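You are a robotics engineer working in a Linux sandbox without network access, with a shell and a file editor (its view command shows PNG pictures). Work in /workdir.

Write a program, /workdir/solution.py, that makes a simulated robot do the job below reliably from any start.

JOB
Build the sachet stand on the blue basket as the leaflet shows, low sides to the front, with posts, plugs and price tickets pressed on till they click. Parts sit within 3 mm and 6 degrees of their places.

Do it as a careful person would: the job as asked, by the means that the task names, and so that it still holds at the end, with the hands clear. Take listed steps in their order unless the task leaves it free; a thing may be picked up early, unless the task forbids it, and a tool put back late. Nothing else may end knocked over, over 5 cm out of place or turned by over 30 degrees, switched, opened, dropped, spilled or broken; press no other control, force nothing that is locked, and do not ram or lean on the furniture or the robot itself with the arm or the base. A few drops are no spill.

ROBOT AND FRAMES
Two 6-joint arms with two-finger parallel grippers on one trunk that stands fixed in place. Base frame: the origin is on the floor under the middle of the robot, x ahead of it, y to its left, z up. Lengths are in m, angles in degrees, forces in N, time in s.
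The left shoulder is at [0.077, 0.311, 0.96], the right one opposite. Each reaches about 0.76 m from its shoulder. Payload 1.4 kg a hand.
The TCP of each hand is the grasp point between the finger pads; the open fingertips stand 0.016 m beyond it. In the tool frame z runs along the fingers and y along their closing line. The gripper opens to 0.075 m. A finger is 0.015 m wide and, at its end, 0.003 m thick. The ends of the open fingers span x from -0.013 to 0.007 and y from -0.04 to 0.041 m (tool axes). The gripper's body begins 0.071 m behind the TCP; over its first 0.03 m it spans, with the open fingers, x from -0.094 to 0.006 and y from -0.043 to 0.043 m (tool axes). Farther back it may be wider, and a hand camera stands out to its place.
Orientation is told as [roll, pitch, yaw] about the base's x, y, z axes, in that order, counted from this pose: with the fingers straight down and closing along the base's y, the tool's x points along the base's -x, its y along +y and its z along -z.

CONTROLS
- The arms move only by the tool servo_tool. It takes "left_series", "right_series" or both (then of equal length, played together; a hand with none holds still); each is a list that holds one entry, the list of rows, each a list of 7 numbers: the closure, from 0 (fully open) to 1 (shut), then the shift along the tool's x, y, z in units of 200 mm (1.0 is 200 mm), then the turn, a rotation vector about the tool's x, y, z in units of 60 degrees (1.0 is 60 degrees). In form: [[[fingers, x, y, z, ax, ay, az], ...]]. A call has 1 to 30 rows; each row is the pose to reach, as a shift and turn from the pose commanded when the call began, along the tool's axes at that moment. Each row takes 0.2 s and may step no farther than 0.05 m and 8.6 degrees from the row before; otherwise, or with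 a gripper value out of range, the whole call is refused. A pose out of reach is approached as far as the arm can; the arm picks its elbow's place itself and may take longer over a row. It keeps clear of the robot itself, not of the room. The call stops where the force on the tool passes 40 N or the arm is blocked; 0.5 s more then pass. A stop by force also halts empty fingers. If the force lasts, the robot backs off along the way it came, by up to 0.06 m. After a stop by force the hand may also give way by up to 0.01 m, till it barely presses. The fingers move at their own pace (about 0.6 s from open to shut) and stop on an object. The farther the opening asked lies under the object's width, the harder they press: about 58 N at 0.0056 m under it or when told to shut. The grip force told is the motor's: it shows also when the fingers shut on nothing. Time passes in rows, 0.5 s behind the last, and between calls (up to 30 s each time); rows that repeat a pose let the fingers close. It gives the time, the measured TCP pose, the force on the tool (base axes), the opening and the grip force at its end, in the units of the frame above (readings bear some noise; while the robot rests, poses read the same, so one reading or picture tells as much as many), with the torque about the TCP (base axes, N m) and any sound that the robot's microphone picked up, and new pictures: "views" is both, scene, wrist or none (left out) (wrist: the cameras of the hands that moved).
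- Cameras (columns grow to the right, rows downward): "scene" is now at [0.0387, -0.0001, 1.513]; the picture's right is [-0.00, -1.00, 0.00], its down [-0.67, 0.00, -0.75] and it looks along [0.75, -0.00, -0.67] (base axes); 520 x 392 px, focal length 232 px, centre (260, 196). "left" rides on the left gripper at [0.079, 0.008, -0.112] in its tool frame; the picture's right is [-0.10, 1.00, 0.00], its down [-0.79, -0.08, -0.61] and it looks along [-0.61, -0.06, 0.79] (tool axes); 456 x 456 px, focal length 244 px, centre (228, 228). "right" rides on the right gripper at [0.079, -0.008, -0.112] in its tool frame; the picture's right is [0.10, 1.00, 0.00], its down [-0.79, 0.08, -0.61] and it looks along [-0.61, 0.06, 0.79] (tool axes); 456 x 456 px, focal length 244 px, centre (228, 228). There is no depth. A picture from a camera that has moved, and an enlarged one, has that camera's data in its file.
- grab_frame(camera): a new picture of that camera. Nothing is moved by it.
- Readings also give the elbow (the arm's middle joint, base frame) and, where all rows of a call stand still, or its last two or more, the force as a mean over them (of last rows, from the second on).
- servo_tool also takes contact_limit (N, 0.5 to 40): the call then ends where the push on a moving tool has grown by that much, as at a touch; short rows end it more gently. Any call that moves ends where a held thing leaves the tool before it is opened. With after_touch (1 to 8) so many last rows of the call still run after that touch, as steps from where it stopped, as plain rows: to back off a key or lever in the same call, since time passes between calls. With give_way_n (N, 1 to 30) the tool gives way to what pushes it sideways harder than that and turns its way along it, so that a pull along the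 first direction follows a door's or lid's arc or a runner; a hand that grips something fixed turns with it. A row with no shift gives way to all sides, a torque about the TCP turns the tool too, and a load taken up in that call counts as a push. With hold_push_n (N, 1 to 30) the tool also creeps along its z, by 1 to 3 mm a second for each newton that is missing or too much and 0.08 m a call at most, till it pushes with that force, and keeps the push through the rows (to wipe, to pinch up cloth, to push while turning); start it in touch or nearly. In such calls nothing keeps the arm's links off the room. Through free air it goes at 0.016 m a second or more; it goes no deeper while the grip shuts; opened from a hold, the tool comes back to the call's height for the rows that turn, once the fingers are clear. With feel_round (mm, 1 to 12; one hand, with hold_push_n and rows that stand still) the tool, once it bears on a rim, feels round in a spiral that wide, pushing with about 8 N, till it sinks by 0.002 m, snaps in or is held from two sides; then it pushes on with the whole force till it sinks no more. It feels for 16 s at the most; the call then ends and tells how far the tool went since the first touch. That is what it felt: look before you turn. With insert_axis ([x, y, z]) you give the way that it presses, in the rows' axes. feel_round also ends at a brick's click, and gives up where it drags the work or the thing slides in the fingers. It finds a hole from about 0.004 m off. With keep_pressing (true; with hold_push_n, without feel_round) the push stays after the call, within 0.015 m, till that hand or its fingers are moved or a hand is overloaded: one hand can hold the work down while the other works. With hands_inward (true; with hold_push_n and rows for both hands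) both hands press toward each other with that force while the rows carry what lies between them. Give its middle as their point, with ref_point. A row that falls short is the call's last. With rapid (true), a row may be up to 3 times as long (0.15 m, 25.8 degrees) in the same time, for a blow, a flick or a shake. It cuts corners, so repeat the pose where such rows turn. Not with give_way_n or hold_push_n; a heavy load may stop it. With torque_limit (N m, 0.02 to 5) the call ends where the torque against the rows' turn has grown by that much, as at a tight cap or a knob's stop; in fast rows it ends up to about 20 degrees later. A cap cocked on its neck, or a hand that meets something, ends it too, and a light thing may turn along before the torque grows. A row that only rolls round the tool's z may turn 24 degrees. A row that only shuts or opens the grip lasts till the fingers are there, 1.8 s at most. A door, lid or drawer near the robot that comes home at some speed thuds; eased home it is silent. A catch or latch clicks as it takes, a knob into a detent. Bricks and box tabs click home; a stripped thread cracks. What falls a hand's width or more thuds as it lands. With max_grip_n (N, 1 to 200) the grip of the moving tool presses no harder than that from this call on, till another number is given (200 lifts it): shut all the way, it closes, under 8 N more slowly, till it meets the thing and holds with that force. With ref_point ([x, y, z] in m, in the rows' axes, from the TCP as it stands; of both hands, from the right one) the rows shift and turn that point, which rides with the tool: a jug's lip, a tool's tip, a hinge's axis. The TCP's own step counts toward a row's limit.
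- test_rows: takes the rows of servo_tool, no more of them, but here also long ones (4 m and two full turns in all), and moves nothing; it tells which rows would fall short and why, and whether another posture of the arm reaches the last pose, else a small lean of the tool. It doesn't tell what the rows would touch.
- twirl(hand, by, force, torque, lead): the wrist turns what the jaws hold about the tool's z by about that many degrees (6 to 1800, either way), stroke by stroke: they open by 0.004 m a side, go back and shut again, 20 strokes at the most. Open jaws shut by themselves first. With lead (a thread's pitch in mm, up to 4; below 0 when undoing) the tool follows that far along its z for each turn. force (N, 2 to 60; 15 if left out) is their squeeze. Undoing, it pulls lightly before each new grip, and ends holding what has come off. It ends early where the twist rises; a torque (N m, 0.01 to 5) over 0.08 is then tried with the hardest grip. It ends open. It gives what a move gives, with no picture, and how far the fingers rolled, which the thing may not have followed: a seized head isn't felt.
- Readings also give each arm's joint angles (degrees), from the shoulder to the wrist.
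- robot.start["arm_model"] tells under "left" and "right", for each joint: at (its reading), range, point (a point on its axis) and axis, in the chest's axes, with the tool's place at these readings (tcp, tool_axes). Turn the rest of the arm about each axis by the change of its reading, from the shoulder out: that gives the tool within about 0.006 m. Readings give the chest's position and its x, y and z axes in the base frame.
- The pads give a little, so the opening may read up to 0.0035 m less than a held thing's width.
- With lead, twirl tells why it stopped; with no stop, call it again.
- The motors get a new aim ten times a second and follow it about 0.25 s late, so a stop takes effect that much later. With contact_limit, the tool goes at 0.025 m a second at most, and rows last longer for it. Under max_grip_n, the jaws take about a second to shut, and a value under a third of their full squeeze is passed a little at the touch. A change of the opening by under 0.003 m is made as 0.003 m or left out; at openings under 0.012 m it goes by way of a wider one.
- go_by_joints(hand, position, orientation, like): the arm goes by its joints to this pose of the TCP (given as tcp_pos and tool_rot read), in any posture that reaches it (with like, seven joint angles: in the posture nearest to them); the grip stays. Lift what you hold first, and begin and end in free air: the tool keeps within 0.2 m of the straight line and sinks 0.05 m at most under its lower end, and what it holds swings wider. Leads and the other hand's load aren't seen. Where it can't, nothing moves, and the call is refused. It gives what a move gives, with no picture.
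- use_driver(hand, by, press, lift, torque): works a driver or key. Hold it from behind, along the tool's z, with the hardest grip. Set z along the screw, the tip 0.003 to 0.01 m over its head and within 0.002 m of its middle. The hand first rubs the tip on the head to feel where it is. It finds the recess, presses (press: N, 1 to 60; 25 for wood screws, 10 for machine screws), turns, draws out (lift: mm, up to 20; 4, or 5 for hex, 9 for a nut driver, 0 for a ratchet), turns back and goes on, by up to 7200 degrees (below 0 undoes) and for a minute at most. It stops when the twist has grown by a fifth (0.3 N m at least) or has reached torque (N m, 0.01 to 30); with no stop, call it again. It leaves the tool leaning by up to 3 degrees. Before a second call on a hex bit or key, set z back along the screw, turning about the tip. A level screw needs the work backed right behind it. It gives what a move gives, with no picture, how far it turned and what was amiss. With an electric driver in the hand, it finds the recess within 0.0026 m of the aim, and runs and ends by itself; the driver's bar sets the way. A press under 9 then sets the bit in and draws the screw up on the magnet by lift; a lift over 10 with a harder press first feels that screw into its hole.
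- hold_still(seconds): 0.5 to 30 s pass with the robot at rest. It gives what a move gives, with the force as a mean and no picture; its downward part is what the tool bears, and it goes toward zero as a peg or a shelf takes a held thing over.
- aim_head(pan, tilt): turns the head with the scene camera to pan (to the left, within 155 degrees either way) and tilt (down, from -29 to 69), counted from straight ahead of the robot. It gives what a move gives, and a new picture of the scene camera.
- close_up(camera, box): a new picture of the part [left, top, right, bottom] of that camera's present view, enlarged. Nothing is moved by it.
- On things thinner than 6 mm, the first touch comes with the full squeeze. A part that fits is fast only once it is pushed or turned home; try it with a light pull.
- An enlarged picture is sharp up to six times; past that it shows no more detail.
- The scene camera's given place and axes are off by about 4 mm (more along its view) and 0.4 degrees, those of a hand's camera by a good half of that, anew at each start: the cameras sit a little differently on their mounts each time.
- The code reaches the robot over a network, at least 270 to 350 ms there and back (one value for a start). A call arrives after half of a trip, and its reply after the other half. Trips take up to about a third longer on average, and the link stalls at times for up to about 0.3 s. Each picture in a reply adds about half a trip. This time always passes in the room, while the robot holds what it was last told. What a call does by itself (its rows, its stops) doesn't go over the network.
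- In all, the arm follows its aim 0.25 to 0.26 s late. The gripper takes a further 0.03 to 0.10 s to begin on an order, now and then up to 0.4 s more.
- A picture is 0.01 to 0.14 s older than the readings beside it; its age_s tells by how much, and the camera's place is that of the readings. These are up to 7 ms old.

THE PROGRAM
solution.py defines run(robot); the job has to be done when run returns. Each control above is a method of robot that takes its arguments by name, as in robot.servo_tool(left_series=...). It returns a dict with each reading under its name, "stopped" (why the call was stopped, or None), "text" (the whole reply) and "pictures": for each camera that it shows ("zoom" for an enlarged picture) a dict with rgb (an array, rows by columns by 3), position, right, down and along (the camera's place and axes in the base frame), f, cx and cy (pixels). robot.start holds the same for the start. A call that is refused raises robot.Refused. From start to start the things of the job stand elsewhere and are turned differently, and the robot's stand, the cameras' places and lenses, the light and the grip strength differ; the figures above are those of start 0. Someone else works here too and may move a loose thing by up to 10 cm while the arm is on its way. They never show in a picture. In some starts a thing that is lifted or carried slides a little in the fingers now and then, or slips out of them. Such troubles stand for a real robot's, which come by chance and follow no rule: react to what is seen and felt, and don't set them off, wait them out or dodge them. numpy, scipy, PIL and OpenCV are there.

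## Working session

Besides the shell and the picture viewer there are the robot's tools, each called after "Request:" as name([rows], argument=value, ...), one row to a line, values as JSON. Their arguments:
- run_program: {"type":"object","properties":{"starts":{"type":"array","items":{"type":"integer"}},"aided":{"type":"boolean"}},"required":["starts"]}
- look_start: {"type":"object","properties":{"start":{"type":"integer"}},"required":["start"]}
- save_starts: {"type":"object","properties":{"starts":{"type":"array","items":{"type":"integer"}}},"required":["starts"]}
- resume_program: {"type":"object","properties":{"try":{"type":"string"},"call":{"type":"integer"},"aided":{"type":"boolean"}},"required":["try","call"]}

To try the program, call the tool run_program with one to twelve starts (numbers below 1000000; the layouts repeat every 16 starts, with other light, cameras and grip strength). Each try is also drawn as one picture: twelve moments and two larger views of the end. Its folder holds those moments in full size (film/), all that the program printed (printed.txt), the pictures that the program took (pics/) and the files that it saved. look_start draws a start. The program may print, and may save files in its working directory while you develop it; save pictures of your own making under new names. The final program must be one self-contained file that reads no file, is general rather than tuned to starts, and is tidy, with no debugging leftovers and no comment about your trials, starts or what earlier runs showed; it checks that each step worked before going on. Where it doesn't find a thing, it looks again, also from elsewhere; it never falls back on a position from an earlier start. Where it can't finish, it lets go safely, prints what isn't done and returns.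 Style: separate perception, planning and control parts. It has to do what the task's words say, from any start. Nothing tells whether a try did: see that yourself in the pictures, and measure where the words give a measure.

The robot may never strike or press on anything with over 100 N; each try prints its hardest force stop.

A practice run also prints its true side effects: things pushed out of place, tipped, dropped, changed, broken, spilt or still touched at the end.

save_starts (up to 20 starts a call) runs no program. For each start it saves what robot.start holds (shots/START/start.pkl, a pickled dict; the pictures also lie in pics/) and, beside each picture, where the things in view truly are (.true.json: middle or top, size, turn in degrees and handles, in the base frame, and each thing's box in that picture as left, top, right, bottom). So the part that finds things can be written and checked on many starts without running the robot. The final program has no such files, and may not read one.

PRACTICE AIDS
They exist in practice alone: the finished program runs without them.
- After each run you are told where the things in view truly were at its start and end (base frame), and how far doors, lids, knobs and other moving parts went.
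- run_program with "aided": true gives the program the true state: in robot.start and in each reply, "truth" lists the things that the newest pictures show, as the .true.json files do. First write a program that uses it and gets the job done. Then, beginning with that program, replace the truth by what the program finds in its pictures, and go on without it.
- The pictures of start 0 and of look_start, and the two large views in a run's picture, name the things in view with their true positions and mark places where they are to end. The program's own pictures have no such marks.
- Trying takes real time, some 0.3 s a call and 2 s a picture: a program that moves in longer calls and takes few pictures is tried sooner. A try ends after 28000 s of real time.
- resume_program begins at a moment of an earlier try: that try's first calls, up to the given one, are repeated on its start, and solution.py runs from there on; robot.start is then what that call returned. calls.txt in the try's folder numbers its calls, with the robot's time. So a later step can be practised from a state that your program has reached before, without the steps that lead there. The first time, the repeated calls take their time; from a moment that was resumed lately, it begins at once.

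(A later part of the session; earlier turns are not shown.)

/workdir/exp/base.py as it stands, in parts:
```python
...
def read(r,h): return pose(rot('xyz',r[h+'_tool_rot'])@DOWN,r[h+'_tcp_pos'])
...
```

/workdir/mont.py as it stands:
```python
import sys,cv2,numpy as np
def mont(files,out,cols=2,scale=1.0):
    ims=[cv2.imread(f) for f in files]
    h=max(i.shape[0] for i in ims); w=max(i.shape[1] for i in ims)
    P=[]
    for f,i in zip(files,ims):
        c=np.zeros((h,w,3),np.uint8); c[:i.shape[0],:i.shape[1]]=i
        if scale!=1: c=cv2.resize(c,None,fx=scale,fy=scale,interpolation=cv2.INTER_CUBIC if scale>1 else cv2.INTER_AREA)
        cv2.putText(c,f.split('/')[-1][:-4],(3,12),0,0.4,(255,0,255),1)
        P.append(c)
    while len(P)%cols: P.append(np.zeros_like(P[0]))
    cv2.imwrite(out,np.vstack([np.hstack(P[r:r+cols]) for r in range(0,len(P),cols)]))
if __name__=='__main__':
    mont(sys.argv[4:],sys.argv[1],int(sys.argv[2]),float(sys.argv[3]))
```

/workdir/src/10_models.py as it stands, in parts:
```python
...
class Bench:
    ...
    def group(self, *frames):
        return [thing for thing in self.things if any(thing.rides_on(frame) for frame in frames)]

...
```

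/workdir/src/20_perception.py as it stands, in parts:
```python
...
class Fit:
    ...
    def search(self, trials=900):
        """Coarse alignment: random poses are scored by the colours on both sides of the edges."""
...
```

```bash
cd /workdir && grep -vE "^\s+(settle|shift|seen|fingers|bear)" runs/025_start42/printed.txt | cut -c1-230 | head -150 | grep -v "fit.* | [a-z]* \?[a-z]* 0\.[0-9]*/[0-9]* [0-9.]*$"
```

```text
=== step 16 yellow header call 730 time 1752.1 cpu 2
   recognise c736 True 1 views [791. -92. 781.] -> [724. -93. 750.] lean 90 None
   fit001 c736 p6 0.0s 1.00/49 | yellow 1.00/49 0.0
   hold left blue pillar tilt 68 hd 0 [-9.  0.  4.] w 18 q [-46.  59.  82. -28. -16.  -5.]
   width 0.017
   hold right yellow header tilt 140 hd 180 [-10.  95.  -1.] w 12 q [24. 70. 55.  4. -5.  1.]
the yellow header is not where it was; looking again
   fit012 c770 p16 0.0s 1.00/71 | ticket 1.00/71 1.4
   fit013 c770 p16 0.1s 1.00/78 | divide 1.00/78 2.4
   survey: missing ['yellow header']
=== step 16 yellow header call 771 time 1890.8 cpu 36
   recognise c777 True 1 views [791. -91. 781.] -> [724. -93. 749.] lean 90 None
   fit016 c777 p23 0.0s 1.00/53 | yellow 1.00/53 0.0
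   hold right yellow header tilt 140 hd 180 [-10.  95.  -1.] w 12 q [24. 67. 63. -3. -5.  1.]
   width 0.0144
the fingers did not close on the yellow header; looking again
   fit025 c799 p30 0.1s 1.00/71 | ticket 1.00/71 0.6
   fit026 c799 p30 0.1s 1.00/78 | divide 1.00/78 2.4
   survey: missing ['yellow header']
=== step 16 yellow header call 800 time 1968.3 cpu 55
   recognise c806 True 1 views [791. -91. 781.] -> [724. -94. 749.] lean 90 None
   fit029 c806 p37 0.0s 1.00/52 | yellow 1.00/52 0.0
   hold right yellow header tilt 140 hd 180 [-10.  95.  -1.] w 12 q [24. 67. 63. -3. -4.  2.]
   width 0.0144
the fingers did not close on the yellow header; looking again
   fit037 c829 p43 0.0s 1.00/71 | ticket 1.00/71 0.6
   fit038 c829 p43 0.1s 1.00/78 | divide 1.00/78 2.4
   survey: missing ['yellow header']
=== step 16 yellow header call 830 time 2051.8 cpu 74
   recognise c836 True 1 views [791. -91. 781.] -> [726. -94. 747.] lean 90 None
   fit041 c836 p50 0.0s 1.00/52 | yellow 1.00/52 0.0
   hold right yellow header tilt 140 hd 180 [-12.  95.  -3.] w 12 q [24. 67. 63. -3. -5.  2.]
   width 0.0147
the fingers did not close on the yellow header; looking again
   fit049 c864 p56 0.0s 1.00/71 | ticket 1.00/71 0.6
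   fit050 c864 p56 0.1s 1.00/78 | divide 1.00/78 2.4
   survey: missing ['yellow header']
=== step 16 yellow header call 865 time 2140.7 cpu 93
   recognise c871 True 1 views [792. -91. 781.] -> [725. -95. 748.] lean 90 None
   fit053 c871 p63 0.0s 1.00/53 | yellow 1.00/53 0.0
   hold right yellow header tilt 140 hd 180 [-10.  95.  -1.] w 12 q [24. 67. 62. -2. -5.  2.]
the yellow header is not where it was; looking again
   fit061 c888 p69 0.0s 1.00/71 | ticket 1.00/71 0.7
   fit062 c888 p69 0.1s 1.00/78 | divide 1.00/78 2.4
   survey: missing ['yellow header']
=== step 16 yellow header call 889 time 2210.4 cpu 110
   recognise c895 True 1 views [791. -91. 781.] -> [726. -95. 748.] lean 90 None
   fit065 c895 p76 0.0s 1.00/51 | yellow 1.00/51 0.0
   hold right yellow header tilt 140 hd 180 [-10.  95.  -1.] w 12 q [24. 68. 62. -2. -4.  1.]
   width 0.0106
   fit078 c925 p83 0.5s 0.76/283 | right [-0.4  0.2  0.4][-0.1  0.   0.1] | grip [-4.5  0.2 -1.2][-0.6  9.4  1.4] 0.51/133 | blue b 0.97/74 0.4 | header 1.00/52 0.3 | post r 1.00/24 0.6
   fit079 c925 p83 0.5s 0.85/273 | right [-26.   -2.3   7.2][-0.1 -2.4  1.9] | grip [-5.2  0.2 -0. ][0.9 9.4 2.5] 0.67/121 | blue b 0.97/74 0.4 | header 1.00/52 0.3 | post r 1.00/26 0.6
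   fit081 c925 p83 0.5s 0.76/284 | right [-0.2  0.3  0.3][-0.1  0.   0.1] | grip [-4.5 -0.  -1.2][-0.7  9.5  1.4] 0.51/134 | blue b 0.97/74 0.4 | header 1.00/52 0.3 | post r 1.00/24 0.6
   fit082 c925 p83 0.4s 0.66/292 | right [-0.1  0.5  0.2][-0.1 -0.   0. ] | grip [ 0.8 -0.2  1.6][-0.3 -5.3  1.6] 0.32/141 | blue b 0.97/74 0.4 | header 1.00/52 0.3 | post r 1.00/25 0.6
   hold left yellow header tilt 74 hd -40 [ -9. 103.  61.] w 16 q [-27. -25. 121.  32.   5. -80.]
   fit083 c929 p84 0.7s 0.55/189 | left [-0.8 -0.3 -1.9][-0.1 -0.2 -0.2] | right [ 0.2 -0.1  0.4][0.  0.1 0.1] | blue b 0.46/52 0.1 | header 0.70/10 0.1 | post r 1.00/40 0.1 | ticket 1.00/29 0.6
   fit084 c930 p85 1.1s 0.64/408 | left [-0.7 -0.1 -1.8][-0.1 -0.2 -0.2] | right [0.6 0.  0.1][0.  0.1 0.2] | blue b 0.75/142 0.1 | header 0.95/61 0.2 | post r 1.00/54 0.0 | ticket 1.00/29 0.5
   fit085 c930 p85 1.0s 0.78/422 | left [-0.2 -2.4 -3.4][-0.3 -0.3 -0.2] | right [-14.8  -6.2   7.4][ 0.2 -1.6  0.9] | blue b 0.92/137 0.0 | header 0.98/64 0.1 | post r 1.00/56 0.5 | ticket 1.00/29 0.6
   fit086 c930 p85 1.0s 0.77/422 | left [-1.2 -3.2 -3.8][-0.4 -0.2 -0.3] | right [-16.6  -5.7   7.6][ 0.3 -2.   1.3] | blue b 0.89/139 0.0 | header 0.97/64 0.2 | post r 1.00/56 0.7 | ticket 1.00/29 0.6
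   width 0.0102
the yellow header is not where it was; looking again
   fit088 c938 p88 0.0s 1.00/46 | header 1.00/46 0.5
   fit089 c939 p89 0.1s 1.00/96 | post r 1.00/96 2.5
   fit090 c939 p89 0.0s 1.00/71 | ticket 1.00/71 0.5
   fit091 c939 p89 0.1s 1.00/78 | divide 1.00/78 2.3
   survey: missing []
=== step 16 yellow header call 940 time 2360.6 cpu 140
   fit094 c944 p92 0.7s 0.74/427 | right [-0.7 -1.4 -0. ][ 0.3 -0.1  0. ] | grip [-1.1 -0.4  2.8][-3.1 -0.8 -0.6] 0.47/195 | blue b 0.94/156 0.2 | header 1.00/54 0.1 | post r 1.00/22 0.4
   fit096 c944 p92 0.6s 0.71/445 | right [-15.4  -4.3   8.2][ 0.8 -1.3 -0.2] | grip [0.1 0.1 2.8][ 1.2 -1.7  3. ] 0.42/206 | blue b 0.94/156 0.2 | header 0.98/54 0.1 | post r 1.00/29 0.4
   fit097 c944 p92 0.6s 0.73/404 | right [-1.4 -0.5  0.4][ 0.1 -0.2  0. ] | grip [ 0.5 -0.   2.2][-1.4 -1.7  0.9] 0.42/171 | blue b 0.94/156 0.2 | header 1.00/54 0.1 | post r 1.00/23 0.4
   fit098 c944 p92 0.5s 0.73/404 | right [-0.3 -0.3  0.8][-0.   0.1  0.2] | grip [-1.  -0.1  1.4][-1.4 -0.1  0.8] 0.42/171 | blue b 0.94/156 0.2 | header 0.98/54 0.1 | post r 1.00/23 0.4
   width 0.0102
the yellow header is not where it was; looking again
   fit100 c950 p95 0.0s 1.00/46 | header 1.00/46 0.4
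   fit102 c951 p96 0.0s 1.00/71 | ticket 1.00/71 0.4
   fit103 c951 p96 0.1s 1.00/78 | divide 1.00/78 2.4
   survey: missing []
=== step 16 yellow header call 952 time 2395.5 cpu 146
   fit106 c956 p99 0.6s 0.71/406 | right [-1.6 -0.4  0.8][-0.  -0.2  0.1] | grip [-1.  -0.2  1.6][-2.1  0.   1.4] 0.38/173 | blue b 0.92/157 0.1 | header 1.00/54 0.1 | post r 1.00/22 0.3
```

View /workdir/runs/025_start42/film.png

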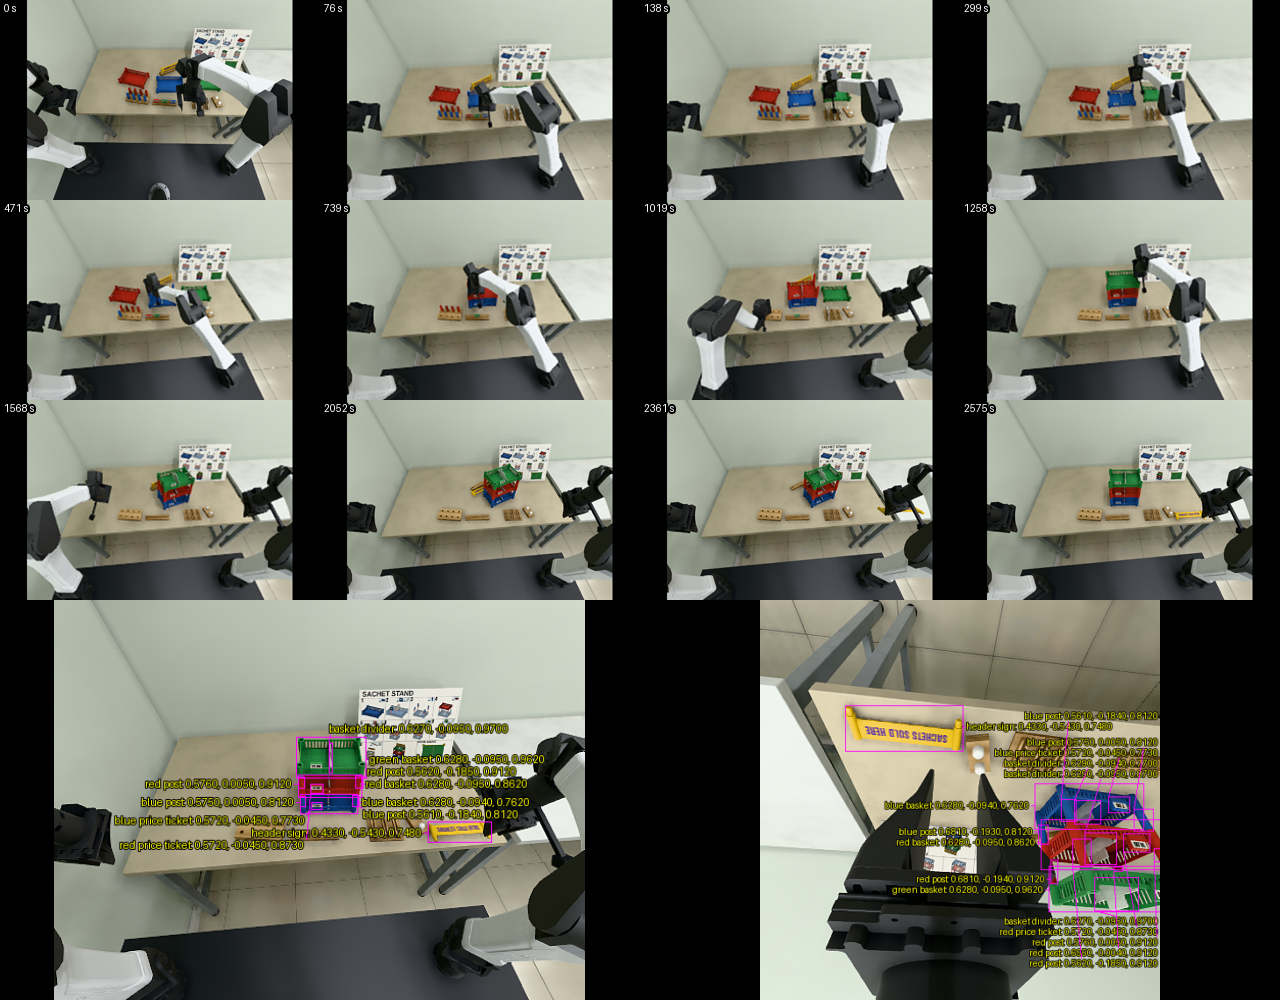

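```bash
cd /workdir && grep -E "fit0(0[6-9]|10|19|2[01]|5[4-8]|6[6-9]|7[0-7]) " runs/025_start42/printed.txt | cut -c1-200; cd runs/025_start42; ../../py ../../mont.py /tmp/m.png 2 0.55 fit007.jpg fit070.jpg fit072.jpg fit078.jpg
```

```text
   fit006 c763 p12 0.1s 0.69/144 | right [ 0.3 -0.1 -0.3][-0.2  0.2  0. ] | blue b 0.93/73 0.6 | header 0.94/16 0.2 | yellow 0.31/55 0.5
   fit007 c763 p12 0.2s 0.72/152 | right [-0.7 -0.4  0. ][ 0.1 -0.8 -0.3] | blue b 0.93/75 0.5 | header 0.89/19 0.4 | yellow 0.40/58 3.4
   fit008 c763 p12 0.2s 0.70/146 | right [-0.6 -0.4 -0.1][ 0.  -0.8 -0.4] | blue b 0.95/74 0.5 | header 1.00/16 0.4 | yellow 0.29/56 3.0
   fit009 c769 p15 0.7s 0.96/407 | blue b 0.96/407 1.0
   fit010 c769 p15 0.0s 0.65/46 | header 0.65/46 0.6
   fit019 c787 p26 0.1s 0.69/140 | right [-1.2  0.   0.2][ 0.  -0.4 -0.1] | blue b 0.92/71 0.5 | header 1.00/16 0.6 | yellow 0.30/53 1.0
   fit020 c787 p26 0.3s 0.75/141 | right [-1.   0.2  0.1][ 0.1 -0.5 -0.2] | blue b 0.93/71 0.3 | header 0.94/17 0.3 | yellow 0.45/53 1.5
   fit021 c787 p26 0.2s 0.86/126 | right [-0.9  0.3  0. ][ 0.1 -0.5 -0.2] | blue b 0.93/72 0.3 | header 0.94/17 0.3 | yellow 0.68/37 1.9
   fit054 c876 p64 0.3s 0.84/160 | right [ 0.9 -0.7 -0.2][-0.1  0.4  0.2] | blue b 0.89/89 1.6 | header 0.87/30 1.6 | yellow 0.71/41 0.4
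   fit055 c880 p65 0.1s 0.65/139 | right [-1.   0.3 -0.2][ 0.  -0.2 -0.1] | blue b 0.89/71 0.2 | header 1.00/15 0.3 | yellow 0.23/53 1.1
   fit056 c880 p65 0.2s 0.72/137 | right [-1.   0.4 -0.1][ 0.1 -0.2 -0.1] | blue b 0.90/71 0.1 | header 1.00/16 0.1 | yellow 0.36/50 2.8
   fit057 c880 p65 0.2s 0.67/142 | right [-1.   0.4 -0.1][ 0.1 -0.2 -0.1] | blue b 0.89/71 0.0 | header 1.00/16 0.2 | yellow 0.29/55 3.1
   fit058 c887 p68 0.6s 0.96/407 | blue b 0.96/407 1.5
   fit066 c900 p77 0.3s 0.81/156 | right [-0.2 -0.   0. ][-0.2  0.  -0. ] | blue b 0.89/89 1.6 | header 0.86/28 0.8 | yellow 0.59/39 0.6
   fit067 c901 p78 0.8s 0.86/301 | right [-1.   0.2  1.2][-0.2  0.1 -0. ] | blue b 0.90/211 0.2 | header 0.83/29 1.3 | post r 1.00/16 0.3 | divide 0.00/0 0.0 | yellow 0.64/45 0.7
   fit068 c901 p78 0.9s 0.78/298 | right [ 0.   1.  -0.3][-0.8 -0.4 -0.8] | blue b 0.88/207 0.1 | header 0.18/28 0.5 | post r 1.00/16 0.3 | divide 0.00/0 0.0 | yellow 0.62/47 2.4
   fit069 c901 p78 0.8s 0.85/297 | right [ 0.5  1.3 -1.3][-1.1 -1.3 -1.5] | blue b 0.88/206 0.1 | header 0.90/29 1.2 | post r 1.00/16 0.3 | divide 0.00/0 0.0 | yellow 0.65/46 4.6
   fit070 c905 p79 0.1s 0.69/140 | right [-1.1  0.3 -0.1][-0.  -0.2 -0. ] | blue b 0.93/71 0.5 | header 1.00/16 0.5 | yellow 0.26/53 1.4
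   fit071 c905 p79 0.3s 0.71/140 | right [-0.9  0.3 -0.2][ 0.2 -0.3 -0.1] | blue b 0.93/71 0.2 | header 1.00/17 0.2 | yellow 0.33/52 4.3
   fit072 c905 p79 0.2s 0.80/128 | right [-0.9  0.2 -0.2][ 0.2 -0.3 -0.1] | blue b 0.93/71 0.2 | header 1.00/17 0.2 | yellow 0.47/40 5.1
   fit073 c919 p81 0.9s 0.82/305 | right [ 8.2 -4.4 -0.4][0.3 1.4 1.3] | grip [-4.4  0.2 -2.3][-1.  -1.7  0.2] 0.41/41 | blue b 0.92/228 0.2 | header 0.64/36 0.2
   fit074 c919 p81 0.8s 0.88/298 | right [ 9.3 -3.7 -1.7][-0.1  1.1  0.7] | grip [-3.6  0.1 -2.7][-1.6 -3.1  0. ] 0.79/34 | blue b 0.92/230 0.1 | header 0.71/34 2.4
   fit075 c919 p81 0.8s 0.87/301 | right [ 9.3 -3.7 -1.7][-0.1  1.1  0.7] | grip [-3.7  0.  -2.4][-2.  -3.1 -0.2] 0.74/38 | blue b 0.91/230 0.1 | header 0.70/33 2.3
   fit076 c919 p81 0.8s 0.83/302 | right [ 9.3 -3.7 -1.7][-0.1  1.1  0.7] | grip [-3.1 -0.  -2.1][-0.8 -3.6  0.1] 0.45/40 | blue b 0.92/230 0.1 | header 0.72/32 2.4
   fit077 c919 p81 0.8s 0.83/302 | right [ 9.3 -3.7 -1.7][-0.1  1.1  0.7] | grip [-3.1  0.  -1.9][-0.7 -4.2  0.2] 0.41/41 | blue b 0.92/230 0.1 | header 0.71/31 2.5
```

View /tmp/m.png

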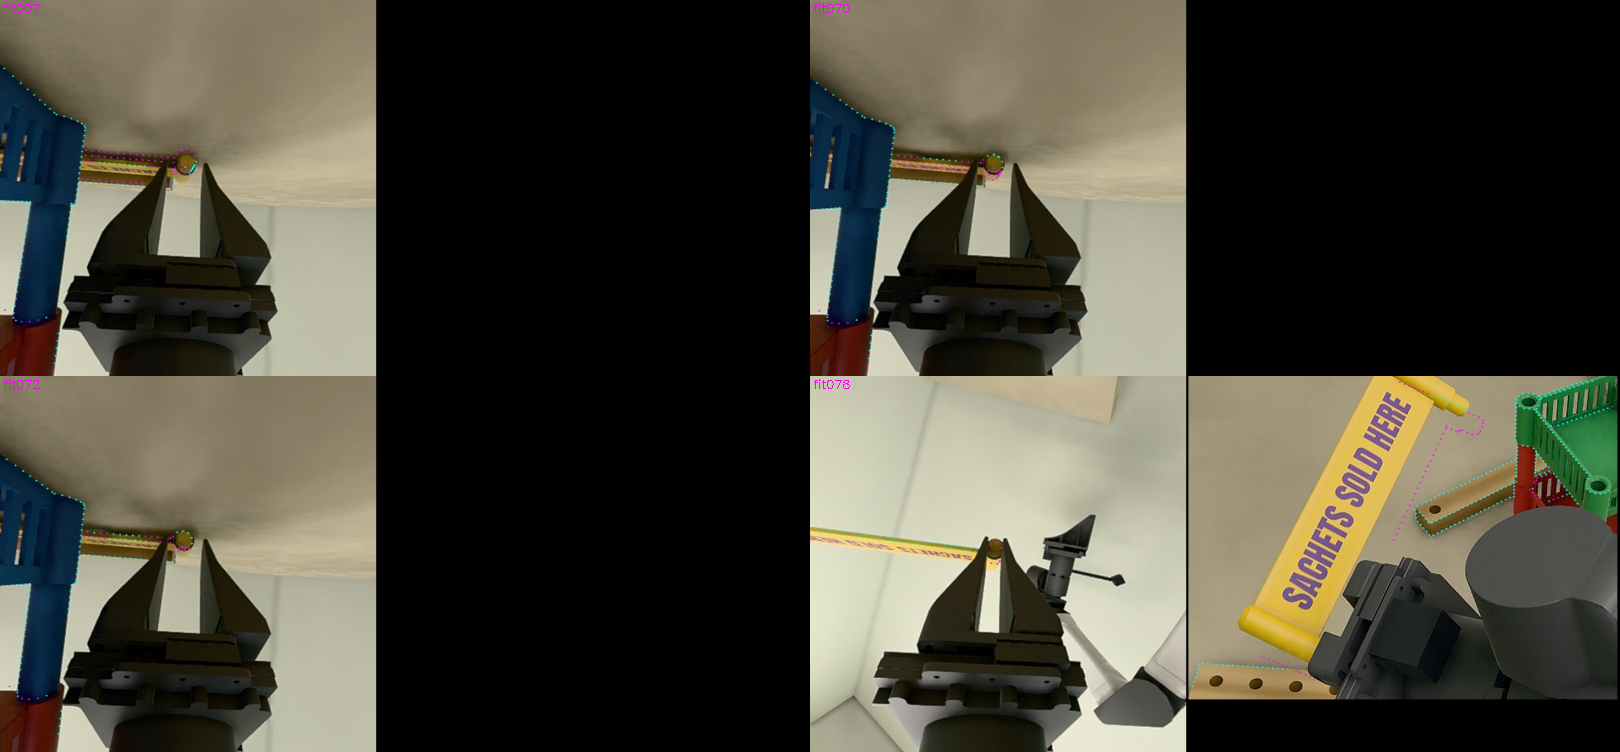

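```bash
cd /workdir && for d in runs/015_* runs/019_* runs/023_* runs/024_*; do echo -n "$(basename $d) "; grep -A12 "hold .* header" $d/printed.txt | grep -E "hold .* header|width" | head -2 | tr '\n' ' ' | sed 's/ \+/ /g; s/yellow header//'; echo; done; sed -n 1,200p src/30_planning.py
```

```text
015_start0  hold left  tilt 70 hd -25 [-12. 101. 59.] q [-18. 79. 42. -14. 6. -1.] width 0.0145 
015_start10  hold left  tilt 72 hd -55 [ -5. 102. 57.] q [-24. 87. 31. -8. 1. 3.] width 0.0147 
015_start12 
015_start9  hold right  tilt 68 hd 10 [-15. -98. 60.] q [ 8. 72. 56. -18. -12. -5.] width 0.0143 
019_start17  hold left  tilt 72 hd -50 [ -6. 103. 61.] q [-15. 79. 43. -16. 32. 15.] width 0.0147 
019_start18  hold right  tilt 70 hd 50 [ -6. -103. 62.] q [ 6. 78. 44. -9. -32. -14.] width 0.0146 
019_start19  hold right  tilt 70 hd 30 [ -11. -102. 63.] q [ 1. 76. 46. -10. -33. -16.] width 0.0146 
019_start20  hold right  tilt 68 hd 55 [ -5. -102. 62.] q [ 3. 72. 54. -13. -33. -14.] width 0.0147 
019_start21  hold left  tilt 74 hd -55 [ -5. 102. 61.] q [-12. 85. 32. -4. 35. 11.] width 0.015 
019_start22  hold right  tilt 74 hd 45 [ -8. -103. 61.] q [ 4. 82. 38. -9. -39. -14.] width 0.0144 
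019_start23  hold right  tilt 74 hd 50 [ -7. -103. 61.] q [ 4. 78. 47. -13. -40. -15.] width 0.0144 
019_start24  hold left  tilt 72 hd -50 [ -6. 103. 61.] q [-14. 82. 37. -8. 33. 12.] width 0.0148 
019_start25  hold right  tilt 70 hd 30 [ -11. -102. 63.] q [ 3. 78. 44. -11. -35. -15.] width 0.0146 
019_start26  hold left  tilt 74 hd -60 [ -4. 101. 60.] q [-23. 88. 27. -8. 7. 4.] width 0.0146 
019_start27  hold right  tilt 66 hd 50 [ -6. -102. 62.] q [ 3. 73. 49. -1. -41. -21.] width 0.0143 
019_start28  hold right  tilt 74 hd 10 [-15. -98. 63.] q [ 7. 88. 28. -6. -10. 2.] width 0.0142 
023_start29  hold right  tilt 74 hd 35 [ -10. -102. 62.] w 16 q [ 4. 84. 35. -8. -31. -7.] width 0.0147 
023_start30  hold right  tilt 72 hd 30 [ -12. -102. 62.] w 16 q [ 8. 84. 31. -2. -21. -7.] width 0.0147 
023_start31  hold right  tilt 68 hd 55 [ -5. -102. 62.] w 16 q [ 4. 72. 54. -11. -30. -13.] width 0.0146 
023_start33  hold left  tilt 70 hd -50 [ -6. 103. 62.] w 16 q [-15. 79. 41. -12. 32. 16.] width 0.0145 
023_start34  hold right  tilt 70 hd 45 [ -8. -103. 62.] w 16 q [ 7. 74. 51. -15. -27. -12.] width 0.0145 
023_start35  hold right  tilt 70 hd 30 [ -11. -102. 63.] w 16 q [ 1. 77. 46. -10. -33. -16.] width 0.0144 
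023_start36  hold right  tilt 62 hd 50 [ -6. -102. 63.] w 16 q [ 5. 71. 51. -5. -25. -13.] width 0.0147 
023_start37  hold left  tilt 72 hd -45 [ -8. 103. 62.] w 16 q [-14. 78. 46. -11. 22. 8.] width 0.0147 
023_start38  hold right  tilt 74 hd 40 [ -9. -103. 61.] w 16 q [ 5. 78. 47. -16. -34. -11.] width 0.0148 
023_start39  hold right  tilt 74 hd 50 [ -7. -103. 61.] w 16 q [ 4. 78. 48. -15. -40. -15.] width 0.0145 
023_start40  hold left  tilt 72 hd -50 [ -6. 103. 61.] w 16 q [-14. 80. 40. -9. 32. 12.] width 0.0148 
023_start41  hold right  tilt 70 hd 30 [ -11. -102. 63.] w 16 q [ 3. 79. 41. -9. -35. -15.] width 0.0145 
024_start42  hold right  tilt 74 hd -35 [-10. 102. 62.] w 16 q [ 30. 84. 33. -11. 33. 14.] width 0.0147 
024_start43  hold right  tilt 70 hd 50 [ -6. -103. 62.] w 16 q [ 2. 74. 51. -9. -44. -18.] width 0.0146 
024_start44  hold right  tilt 74 hd 10 [-15. -98. 63.] w 16 q [ 7. 87. 30. -8. -10. 1.] width 0.0141 
024_start45  hold right  tilt 72 hd 35 [ -10. -102. 62.] w 16 q [ 5. 82. 38. -7. -30. -8.] width 0.0144 
024_start46  hold right  tilt 74 hd 30 [ -12. -102. 62.] w 16 q [ 8. 84. 34. -7. -21. -7.] width 0.0148 
024_start47  hold right  tilt 70 hd 55 [ -5. -102. 61.] w 16 q [ 4. 72. 56. -15. -31. -13.] width 0.0146 
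024_start49  hold left  tilt 70 hd -50 [ -6. 103. 62.] w 16 q [-15. 79. 42. -12. 31. 16.] width 0.0147 
024_start50  hold right  tilt 72 hd 50 [ -6. -103. 61.] w 16 q [ 6. 78. 46. -13. -34. -13.] width 0.0148 
024_start51  hold right  tilt 70 hd 30 [ -11. -102. 63.] w 16 q [ 1. 76. 47. -11. -33. -16.] width 0.0149 
024_start52  hold right  tilt 66 hd 55 [ -5. -102. 62.] w 16 q [ 3. 72. 53. -11. -31. -15.] width 0.0148 
024_start56  hold right  tilt 74 hd 50 [ -7. -103. 61.] w 16 q [ 2. 79. 44. -10. -49. -13.] width 0.0147 
024_start64 
# ======================================================================================
# Planning
# ======================================================================================

Plan = namedtuple("Plan", "cost hand kind grasp source_turn seat_turn")
Slide = namedtuple("Slide", "cost handle goal plan")
Relay = namedtuple("Relay", "first meeting second")
NO_PLAN = Plan(np.inf, None, None, None, None, None)
NO_SLIDE = Slide(np.inf, None, None, None)
EASY_MOVE, HARD_MOVE = 6.0, 32.0


def cheapest(options):
    return min(options, key=lambda option: option[0])


def pinch(point, heading, tilt, beyond):
    """Tool pose on a part, with `point` of the part between the pads, `beyond` mm past the TCP."""
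    return pose(tool_axes(heading, tilt), np.array(point) * MM) @ shift_mm(0, 0, -beyond)


def grasps(kind):
    """Ways to hold a kind of part, each with a cost."""
    for tilt in range(20, 73, 4):
        cost = (tilt / 40) ** 2
        if kind == "post":
            yield cost, pinch((0, 0, 55), 0, tilt, 4)
        elif kind == "plug":
            yield cost, pinch((0, 0, 25), 0, tilt, 10)
        elif kind == "ticket":
            yield cost, pinch((0, 0, 28), 0, tilt, 9)
        elif kind == "divider":
            yield cost, pinch((0, 0, 44), 0, tilt, 5)
        elif kind == "basket":
            for x, y in itertools.product((0, -15, -30), both(95)):
                yield cost - x / 15, pinch((x, y, 35), 0, tilt, 5)
        elif kind == "header":
            for end, heading, more in itertools.product(both(1), range(5, 61, 5), (0, 2)):
                past_axis = (8 * np.sin(heading * DEG) - 1.8) / np.cos(heading * DEG)
                yield (cost + (55 - heading) ** 2 / 120,
                       pinch((0, 95 * end, 58), -heading * end, tilt + more, 16 - 0.8 * past_axis))
        else:
            yield cost, pinch((0, 0, 0), 0, tilt, 10)


def standing_off(kind, T, mm):
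    """A tool pose backed away from a grasp: first along the fingers, as far as the kind needs it, then upward."""
    return shift_mm(0, 0, max(mm - kind.back, 0)) @ T @ shift_mm(0, 0, -min(mm, kind.back))


class Sweep:
    """An arm with its hand at some opening and what it carries, as points that have to keep clear of bodies.

    The obstacles that ride on the thing `shunned` are given a wider berth.
    """

    def __init__(self, hand, opening, obstacles, carried=(), shunned=None):
        self.hand, self.obstacles = hand, obstacles
        self.shunned = [body for body in obstacles if body.root is shunned]
        jaws = [np.vstack([jaw.skin, jaw.corners[:4] + (0, 0, 3.7 * MM)]) + (0, k * opening / 2, 0)
                for jaw, k in zip(hand.fingers, both(1))]
        rest = [apply(inv(hand.world) @ body.world, body.skin) for body in (hand, hand.camera, *carried)]
        self.points = np.vstack(jaws + rest)
        self.margins = np.minimum(3 * MM + 0.08 * np.linalg.norm(self.points, axis=1), 12 * MM)

    def hand_room(self, T):
        """The hand's least clearance at a pose, as a share of the margin wished for."""
        points = apply(T, self.points)
        gaps = [points[:, 2] - TABLE_Z, clearance(points, self.obstacles), clearance(points, self.shunned) - 12 * MM]
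        return (gaps / self.margins).min()

    def room(self, T):
        places = self.hand.links_at(self.hand.joints_for(T))
        points = np.vstack([apply(place, link.skin[::5]) for link, place in zip(self.hand.links, places)][1:])
        gap = min(points[:, 2].min() - TABLE_Z, clearance(points, self.obstacles).min())
        return min(self.hand_room(T), gap / (15 * MM))

    def passes(self, route, wanted):
        """Whether a route of joint positions keeps the wanted room."""
        stations = np.vstack([np.linspace(a, b, 2 + int(np.abs(b - a) @ LEVERS / (2 * DEG)))[1:]
                              for a, b in zip(route, route[1:])])
        return all(self.room(self.hand.pose_at(q)) >= wanted for q in np.random.default_rng(0).permutation(stations))


def strain(hand, T):
    """Cost of a posture: it grows near the joints' limits and as the wrist turns aside."""
    q = hand.joints_for(T)
    room = joint_room(q)
    return np.inf if room < 10 else (max(50 - room, 0) / 16) ** 2 + (q[4] / (40 * DEG)) ** 2 + max(22 - room, 0) / 2


def elbow_bend(hand, T):
    """The least bend of the elbow, in degrees, on the last of the way down to a pose."""
    return min(hand.joints_for(shift_mm(0, 0, rise) @ T)[2] for rise in (0, 25)) / DEG


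def seating_strain(hand, T):
    """Cost of a posture for fine work, which an arm does badly with its elbow nearly straight."""
    return strain(hand, T) + max(50 - elbow_bend(hand, T), 0) / 3


def best_turn(sweep, place, grasp, kind, limit, judge=strain):
    """Cost and turn of the best among a part's like-looking turns for the hand to be at a place."""
    turns = [pose(turn("z", angle)) for angle in range(0, 360, kind.symmetry) if limit > 0]
    best = (np.inf, np.eye(4))
    for cost, k in sorted((judge(sweep.hand, place @ S @ grasp), k) for k, S in enumerate(turns)):
        if cost >= min(best[0], limit):
            break
        way = [standing_off(kind, place @ turns[k] @ grasp, mm) for mm in (0, 20, kind.overlap + 28)]
        if joint_room(sweep.hand.joints_for(way[-1])) > 6 and sweep.hand_room(way[0]) > 0.15:
            room = min(map(sweep.room, way))
            if room > 0.15:
                best = cheapest([best, (cost + 8 * max(1.2 - room, 0) ** 2, turns[k])])
    return best


def plan_move(part, seat, hands, things, stand, limit=np.inf):
    """The best hand and grasp for taking a part to a seat, if it costs less than `limit`."""
    kind, best = KINDS[part.kind], NO_PLAN
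    others = [thing for thing in things if not thing.rides_on(part)]
    if part.root in hands:
        hand, grasp = part.root, inv(part.world) @ part.root.world
        cost, seat_turn = best_turn(Sweep(hand, kind.opening * MM, others), seat, grasp, kind, limit, seating_strain)
        return Plan(cost, hand, kind, grasp, np.eye(4), seat_turn) if cost < limit else NO_PLAN
    for hand in hands:
        at_source = Sweep(hand, kind.opening * MM, others, shunned=None if part.root is stand else stand)
        at_seat, on_part = (Sweep(hand, kind.opening * MM, bodies) for bodies in (others, [part]))
        for cost, grasp in grasps(part.kind):
            taking, source_turn = best_turn(at_source, part.world, grasp, kind, limit - cost)
            if cost + taking < limit and on_part.hand_room(part.world @ grasp @ shift_mm(0, 0, -4)) > 0.15:
                putting, seat_turn = best_turn(at_seat, seat, grasp, kind, limit - cost - taking, seating_strain)
                if cost + taking + putting < limit:
                    limit = cost + taking + putting
                    best = Plan(limit, hand, kind, grasp, source_turn, seat_turn)
    return best


def spare_grasps(kind):
    """Ways to pinch a fallen part from all sides, each with a cost and the handling that goes with it."""
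    closing = {"x": turn("z", 90), "y": np.eye(3), "z": turn("x", 90)}
    ever_shallower = ((0, 0, 10), (2, 0, 13), (2, 0, 16.5), (7.5, 0, 16.5))
    for point, axis, width in SPARE_HOLDS.get(kind, []):
        handling = KINDS[kind]._replace(width=width, opening=width + 14, overlap=20, back=15)
        for (k, on_pad), angle, roll in itertools.product(enumerate(ever_shallower), range(0, 360, 10), (0, 180)):
            axes = closing[axis] @ turn("y", angle) @ turn("z", roll)
            yield 3 * k, handling, pose(axes, np.array(point) * MM) @ inv(shift_mm(*on_pad))


def plan_pinches(part, hands, things, limit=HARD_MOVE):
    """The plans for picking up a part as it lies, the best first."""
    plans = []
    for hand, (cost, handling, grasp) in itertools.product(hands, spare_grasps(part.kind)):
        if handling.symmetry < 360 or cost + strain(hand, part.world @ grasp) < limit:
            sweep = Sweep(hand, handling.opening * MM, things)
            taking, source_turn = best_turn(sweep, part.world, grasp, handling, limit - cost)
            if taking < np.inf:
                plans.append(Plan(cost + taking, hand, handling, grasp, source_turn, None))
    return sorted(plans, key=lambda plan: plan.cost)


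def plan_relay(part, firsts, seat, hands, things):
    """How one hand picks up a part by one of the plans `firsts` and holds it out to the other, or None."""
    kind, others = KINDS[part.kind], [thing for thing in things if thing is not part]
    seconds = {hand: [] for hand in hands}
    for giver, taker in itertools.permutations(hands):
        at_seat = Sweep(taker, kind.opening * MM, others)
        for cost, grasp in grasps(part.kind):
            putting, seat_turn = best_turn(at_seat, seat, grasp, kind, np.inf, seating_strain)
            if putting < np.inf:
                seconds[giver].append(Plan(cost + putting, taker, kind, grasp, None, seat_turn))
    for first in [plan for plan in firsts if seconds[plan.hand]][:30]:
        with first.hand.imagined():
            relay = plan_meeting(first, seconds[first.hand], others)
        if relay:
            return relay
    return None


def plan_meeting(first, seconds, things):
    """Finds a pose in the air at which a part held by the plan `first` can be taken by one of `seconds`."""
    giver, opening, options = first.hand, first.kind.opening * MM, []
    poses = [pose(R, (0.4, 0, 1.08)) for R in Rotation.random(1500, 0).as_matrix()]
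    poses = [(cost, T) for T in poses if (cost := strain(giver, T @ first.grasp)) < 8]
    giver.moved(giver.joints_for(rest_pose(giver.side)), opening)
    for second, angle in itertools.product(seconds, range(0, 360, max(first.kind.symmetry, 45))):
        second = second._replace(source_turn=pose(turn("z", angle)))
        hold, sweep = second.source_turn @ second.grasp, Sweep(second.hand, second.kind.opening * MM, giver.bodies)
        room = sweep.hand_room(giver.world @ inv(first.grasp) @ hold)
        for cost, T in poses if room > 0.4 else []:
            cost += second.cost + 8 * max(1.2 - room, 0) ** 2 + strain(second.hand, T @ hold)
            options += [(cost, T, hold, second)] * bool(cost < 40)
    for _, T, hold, second in sorted(options, key=lambda option: option[0])[:200]:
        giver.moved(giver.joints_for(T @ first.grasp), opening)
        way = [T @ hold @ shift_mm(0, 0, -mm) for mm in (25, 70)]
        sweep = Sweep(second.hand, second.kind.opening * MM, things + giver.bodies)
        rooms = [Sweep(giver, opening, things).room(giver.world), 2 * sweep.room(way[0]), sweep.room(way[1])]
        if joint_room(second.hand.joints_for(way[1])) > 10 and min(rooms) > 1:
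            return Relay(first, T, second)
    return None
```

```bash
cd /workdir && grep -n "^def header" -A9 src/10_models.py; grep -n "^def finger" -A10 src/10_models.py; grep -n "^PEG\|^FINGERTIP\|PEG," src/*.py | head -3
```

```text
51:def header():
52-    """Its top may glare, and is not traced."""
53-    solids = [box(both(2), both(88), (21.5, 62), "yellow"), box(both(2), both(88), (62, 62.6), "yellow", False)]
54-    for y in both(95):
55-        solids += lathe([(4, 0), (6, 2), (6, PEG), (8, PEG), (8, 63)], "yellow", 0, y)
56-        solids.append(Round(0, y, (8, 63), (5, 66), "yellow", False))
57-    return solids
58-
59-
60-def post_rack():
--
77:def header_rack():
78-    return [box(both(16), both(112), (0, 21), "wood")]
79-
80-
81-def finger(side):
82-    """One finger in the tool's axes, with its pad in the plane y = 0."""
83-    cuts = [(12.3, -3.3, -0.8, 1.8), (0, -16.6, -0.2, 3.9), (-15, -30.7, 0.7, 6.8), (-35, -51.2, 2.5, 15.3),
84-            (-44, -68, 3, 21), (-50, -95, 3, 22), (-58, -95, 3, 22)]
85-    rings = [[(x, side * y, z) for x in (7.7, back) for y in (inner, outer)] for z, back, inner, outer in cuts]
86-    return [Solid(a + b, "dark", traced=k < 3) for k, (a, b) in enumerate(zip(rings, rings[1:]))]
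81:def finger(side):
82-    """One finger in the tool's axes, with its pad in the plane y = 0."""
83-    cuts = [(12.3, -3.3, -0.8, 1.8), (0, -16.6, -0.2, 3.9), (-15, -30.7, 0.7, 6.8), (-35, -51.2, 2.5, 15.3),
84-            (-44, -68, 3, 21), (-50, -95, 3, 22), (-58, -95, 3, 22)]
85-    rings = [[(x, side * y, z) for x in (7.7, back) for y in (inner, outer)] for z, back, inner, outer in cuts]
86-    return [Solid(a + b, "dark", traced=k < 3) for k, (a, b) in enumerate(zip(rings, rings[1:]))]
87-
88-
89-def palm():
90-    """The gripper behind its fingers, in the tool's axes."""
91-    return [box((-95, 7), both(48), (-72, -54), "dark", False), box((-94, 6), both(43), (-86, -72), "dark", False),
src/10_models.py:10:PEG = 13.0
src/10_models.py:14:FINGERTIP = np.array([5, 0, 15.5]) * MM
src/10_models.py:126:    "post": Kind(18, 32, 42, 0, 0.4, PEG, [(0, 0)], 1.1, 69, 0.1, 10),
```

```bash
cd /workdir && cat > exp/t76.py <<'E'
import pickle,glob,re,os
for d in sorted(glob.glob('runs/01[589]_*')+glob.glob('runs/02[34]_*')):
    if not os.path.exists(d+'/log.pkl'): continue
    t=open(d+'/printed.txt').read(); m=re.search(r'hold (\w+) yellow header tilt (\d+) hd (-?\d+)',t)
    if not m: continue
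    c=int(re.search(r'fit\d+ c(\d+)',t[m.end():]).group(1)); side=m.group(1)
    log=pickle.load(open(d+'/log.pkl','rb'))[1]; w=[]
    for n,(a,kw,r) in enumerate(log[c:c+45]):
        if side+'_grip_width' in r and (r[side+'_grip_width']<.017 or w): w.append((r['time'],r[side+'_grip_width']*1e3,r[side+'_grasp_force']))
    print(d[5:].ljust(12),side[0],m.group(2),m.group(3).rjust(3),'F%.0f'%w[0][2],' '.join('%.1f'%x[1] for x in w[:11]), ' t',' '.join('%.0f'%(x[0]-w[0][0]) for x in w[1:6]))
E
./py exp/t76.py
```

```text
015_start0   l 70 -25 F57 14.5 14.5 15.0 0.0 0.0 0.0 0.0 0.0 0.0  t 3 5 8 10 16
015_start10  l 72 -55 F55 14.7 14.7 14.7 14.7 14.7 14.7 14.7 14.7 14.7 14.7 14.7  t 6 8 12 20 28
015_start9   r 68  10 F57 14.3 14.3 14.3 14.3 14.3 14.3 14.3 14.3 14.3 14.3 14.3  t 3 5 8 16 20
018_start0   l 70 -25 F58 14.5 14.5 15.0 15.0 14.7 14.7 14.7 14.7 14.7 14.7 14.7  t 3 5 8 14 20
018_start13  l 70 -30 F56 14.6 14.6 14.6 14.6 14.6 14.6 14.6 14.6 14.6 14.6 14.6  t 4 6 8 15 22
018_start14  r 70  20 F52 14.1 14.1 14.1 14.1 14.1 14.1 14.1 14.1 14.1 14.1 14.1  t 3 5 8 14 21
018_start16  l 72 -25 F58 14.3 14.3 14.3 14.3 14.3 14.3 14.3 14.3 14.3 14.3 14.3  t 3 5 8 14 20
018_start3   r 64  25 F59 14.5 14.5 14.3 14.3 14.3 14.3 14.3 14.3 14.3 14.3 14.3  t 3 5 8 15 22
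018_start32  l 70 -25 F58 14.2 14.2 14.2 14.2 14.2 14.2 14.2 14.2 14.2 14.2 14.2  t 3 5 8 14 20
018_start48  l 70 -25 F58 14.4 14.4 14.4 14.4 14.4 14.4 14.4 14.4 14.4 14.4 14.4  t 3 5 8 14 20
018_start6   r 64  15 F50 14.3 14.3 14.3 14.3 14.3 14.3 14.3 14.3 14.3 14.3 14.3  t 3 5 7 13 19
019_start17  l 72 -50 F57 14.7 14.7 15.0 15.0 15.0 15.0 15.0 15.0 15.0 15.0 15.0  t 3 5 8 17 21
019_start18  r 70  50 F58 14.6 14.8 14.8 14.8 14.8 14.8 14.8 14.8 14.8 14.8 14.8  t 3 4 7 14 18
019_start19  r 70  30 F59 14.6 14.6 14.6 14.6 14.6 14.6 14.3 14.3 14.3 14.3 14.3  t 3 5 8 16 20
019_start20  r 68  55 F56 14.7 14.7 14.7 14.7 14.7 14.7 14.7 14.7 14.7 14.7 14.7  t 3 6 8 16 20
019_start21  l 74 -55 F54 15.0 14.7 15.0 14.7 14.7 14.7 14.7 14.7 14.7 14.7 14.7  t 4 6 8 18 21
019_start22  r 74  45 F50 14.4 14.4 14.4 14.4 14.4 14.4 14.4 14.4 14.4 14.4 14.4  t 3 5 8 16 20
019_start23  r 74  50 F56 14.4 14.4 14.4 14.4 14.4 14.4 14.4 14.4 14.4 14.4 14.4  t 3 5 8 15 19
019_start24  l 72 -50 F54 14.8 14.8 14.8 14.8 14.8 14.8 14.8 14.8 14.8 14.8 14.8  t 5 7 9 19 23
019_start25  r 70  30 F57 14.6 14.6 14.6 14.6 14.6 14.6 14.6 14.6 14.6 14.6 14.6  t 3 5 8 16 20
019_start26  l 74 -60 F55 14.6 14.6 14.6 14.6 14.6 14.6 14.6 14.6 14.6 14.6 14.6  t 4 6 9 18 23
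019_start27  r 66  50 F58 14.3 14.3 14.3 14.6 14.6 14.6 14.6 14.6 14.6 14.6 14.6  t 3 5 7 16 17
019_start28  r 74  10 F60 14.2 14.2 14.2 14.2 14.2 14.2 14.2 14.2 14.2 14.2 14.2  t 2 5 7 16 18
023_start29  r 74  35 F56 14.7 14.4 14.4 14.4 14.4 14.4 14.4 14.4 14.4 14.4 14.4  t 3 6 8 18 22
023_start30  r 72  30 F52 14.7 14.7 15.0 15.0 14.7 14.7 14.7 14.7 14.7 14.7 14.7  t 3 5 8 16 20
023_start31  r 68  55 F58 14.6 14.6 14.6 14.6 14.6 14.6 14.6 14.6 14.6 14.6 14.6  t 3 5 7 15 21
023_start33  l 70 -50 F57 14.5 14.5 14.5 14.5 14.5 14.5 14.5 14.5 14.5 14.5 14.5  t 3 5 8 18 22
023_start34  r 70  45 F57 14.5 14.5 14.5 14.5 14.5 14.5 14.5 14.5 14.5 14.5 14.5  t 3 5 8 16 20
023_start35  r 70  30 F59 14.4 14.4 14.4 14.4 14.4 14.4 14.4 14.4 14.4 14.4 14.4  t 4 6 8 17 19
023_start36  r 62  50 F56 14.7 14.7 14.7 14.7 14.7 14.7 14.7 14.7 14.7 14.7 14.7  t 4 6 8 16 20
023_start37  l 72 -45 F54 14.7 14.7 14.3 14.3 14.3 14.3 14.3 14.3 14.3 14.3 14.3  t 4 6 9 16 21
023_start38  r 74  40 F50 14.8 14.8 15.0 15.0 15.0 15.0 15.0 15.0 15.0 15.0 15.0  t 3 5 8 16 21
023_start39  r 74  50 F55 14.5 14.5 14.5 14.5 14.3 14.3 14.5 14.5 14.5 14.5 14.5  t 3 5 8 15 19
023_start40  l 72 -50 F54 14.8 14.8 15.0 15.0 14.8 14.8 14.8 14.8 14.8 14.8 14.8  t 4 7 9 19 20
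023_start41  r 70  30 F57 14.5 14.5 14.5 14.5 14.5 14.5 14.5 14.5 14.5 14.5 14.5  t 3 5 7 16 20
024_start42  r 74 -35 F55 14.7 14.7 14.7 14.7 0.0 0.0 0.0 0.0 0.0 0.0 0.0  t 3 5 8 14 15
024_start43  r 70  50 F58 14.6 14.6 14.6 14.6 14.6 14.6 14.6 14.6 14.6 14.6 14.6  t 4 6 9 18 22
024_start44  r 74  10 F60 14.1 14.1 14.1 14.1 14.1 14.1 14.1 14.1 14.1 14.1 14.1  t 3 5 8 17 19
024_start45  r 72  35 F56 14.4 14.4 14.4 14.4 14.4 14.4 14.4 14.4 14.4 14.4 14.4  t 3 5 8 17 18
024_start46  r 74  30 F52 14.8 14.6 14.6 14.6 14.6 14.6 14.6 14.6 14.6 14.6 14.6  t 3 6 8 16 20
024_start47  r 70  55 F58 14.6 14.6 14.6 14.6 14.6 14.6 14.6 14.6 14.6 14.6 14.6  t 3 6 8 16 20
024_start49  l 70 -50 F57 14.7 14.7 14.7 14.7 14.7 14.7 14.7 14.7 14.7 14.7 14.7  t 3 5 8 17 22
024_start50  r 72  50 F57 14.8 14.8 14.8 14.8 14.8 14.8 14.8 14.8 14.8 14.8 14.8  t 3 6 8 15 19
024_start51  r 70  30 F59 14.9 14.7 14.9 14.9 14.9 14.9 14.9 14.9 14.9 14.9 14.9  t 3 5 8 17 18
024_start52  r 66  55 F56 14.8 14.8 14.8 14.8 14.8 14.8 14.7 14.7 14.7 14.7 14.7  t 2 4 7 15 18
024_start56  r 74  50 F54 14.7 14.7 14.7 14.7 14.7 14.7 14.7 14.7 14.7 14.7 14.7  t 4 6 8 16 20
```

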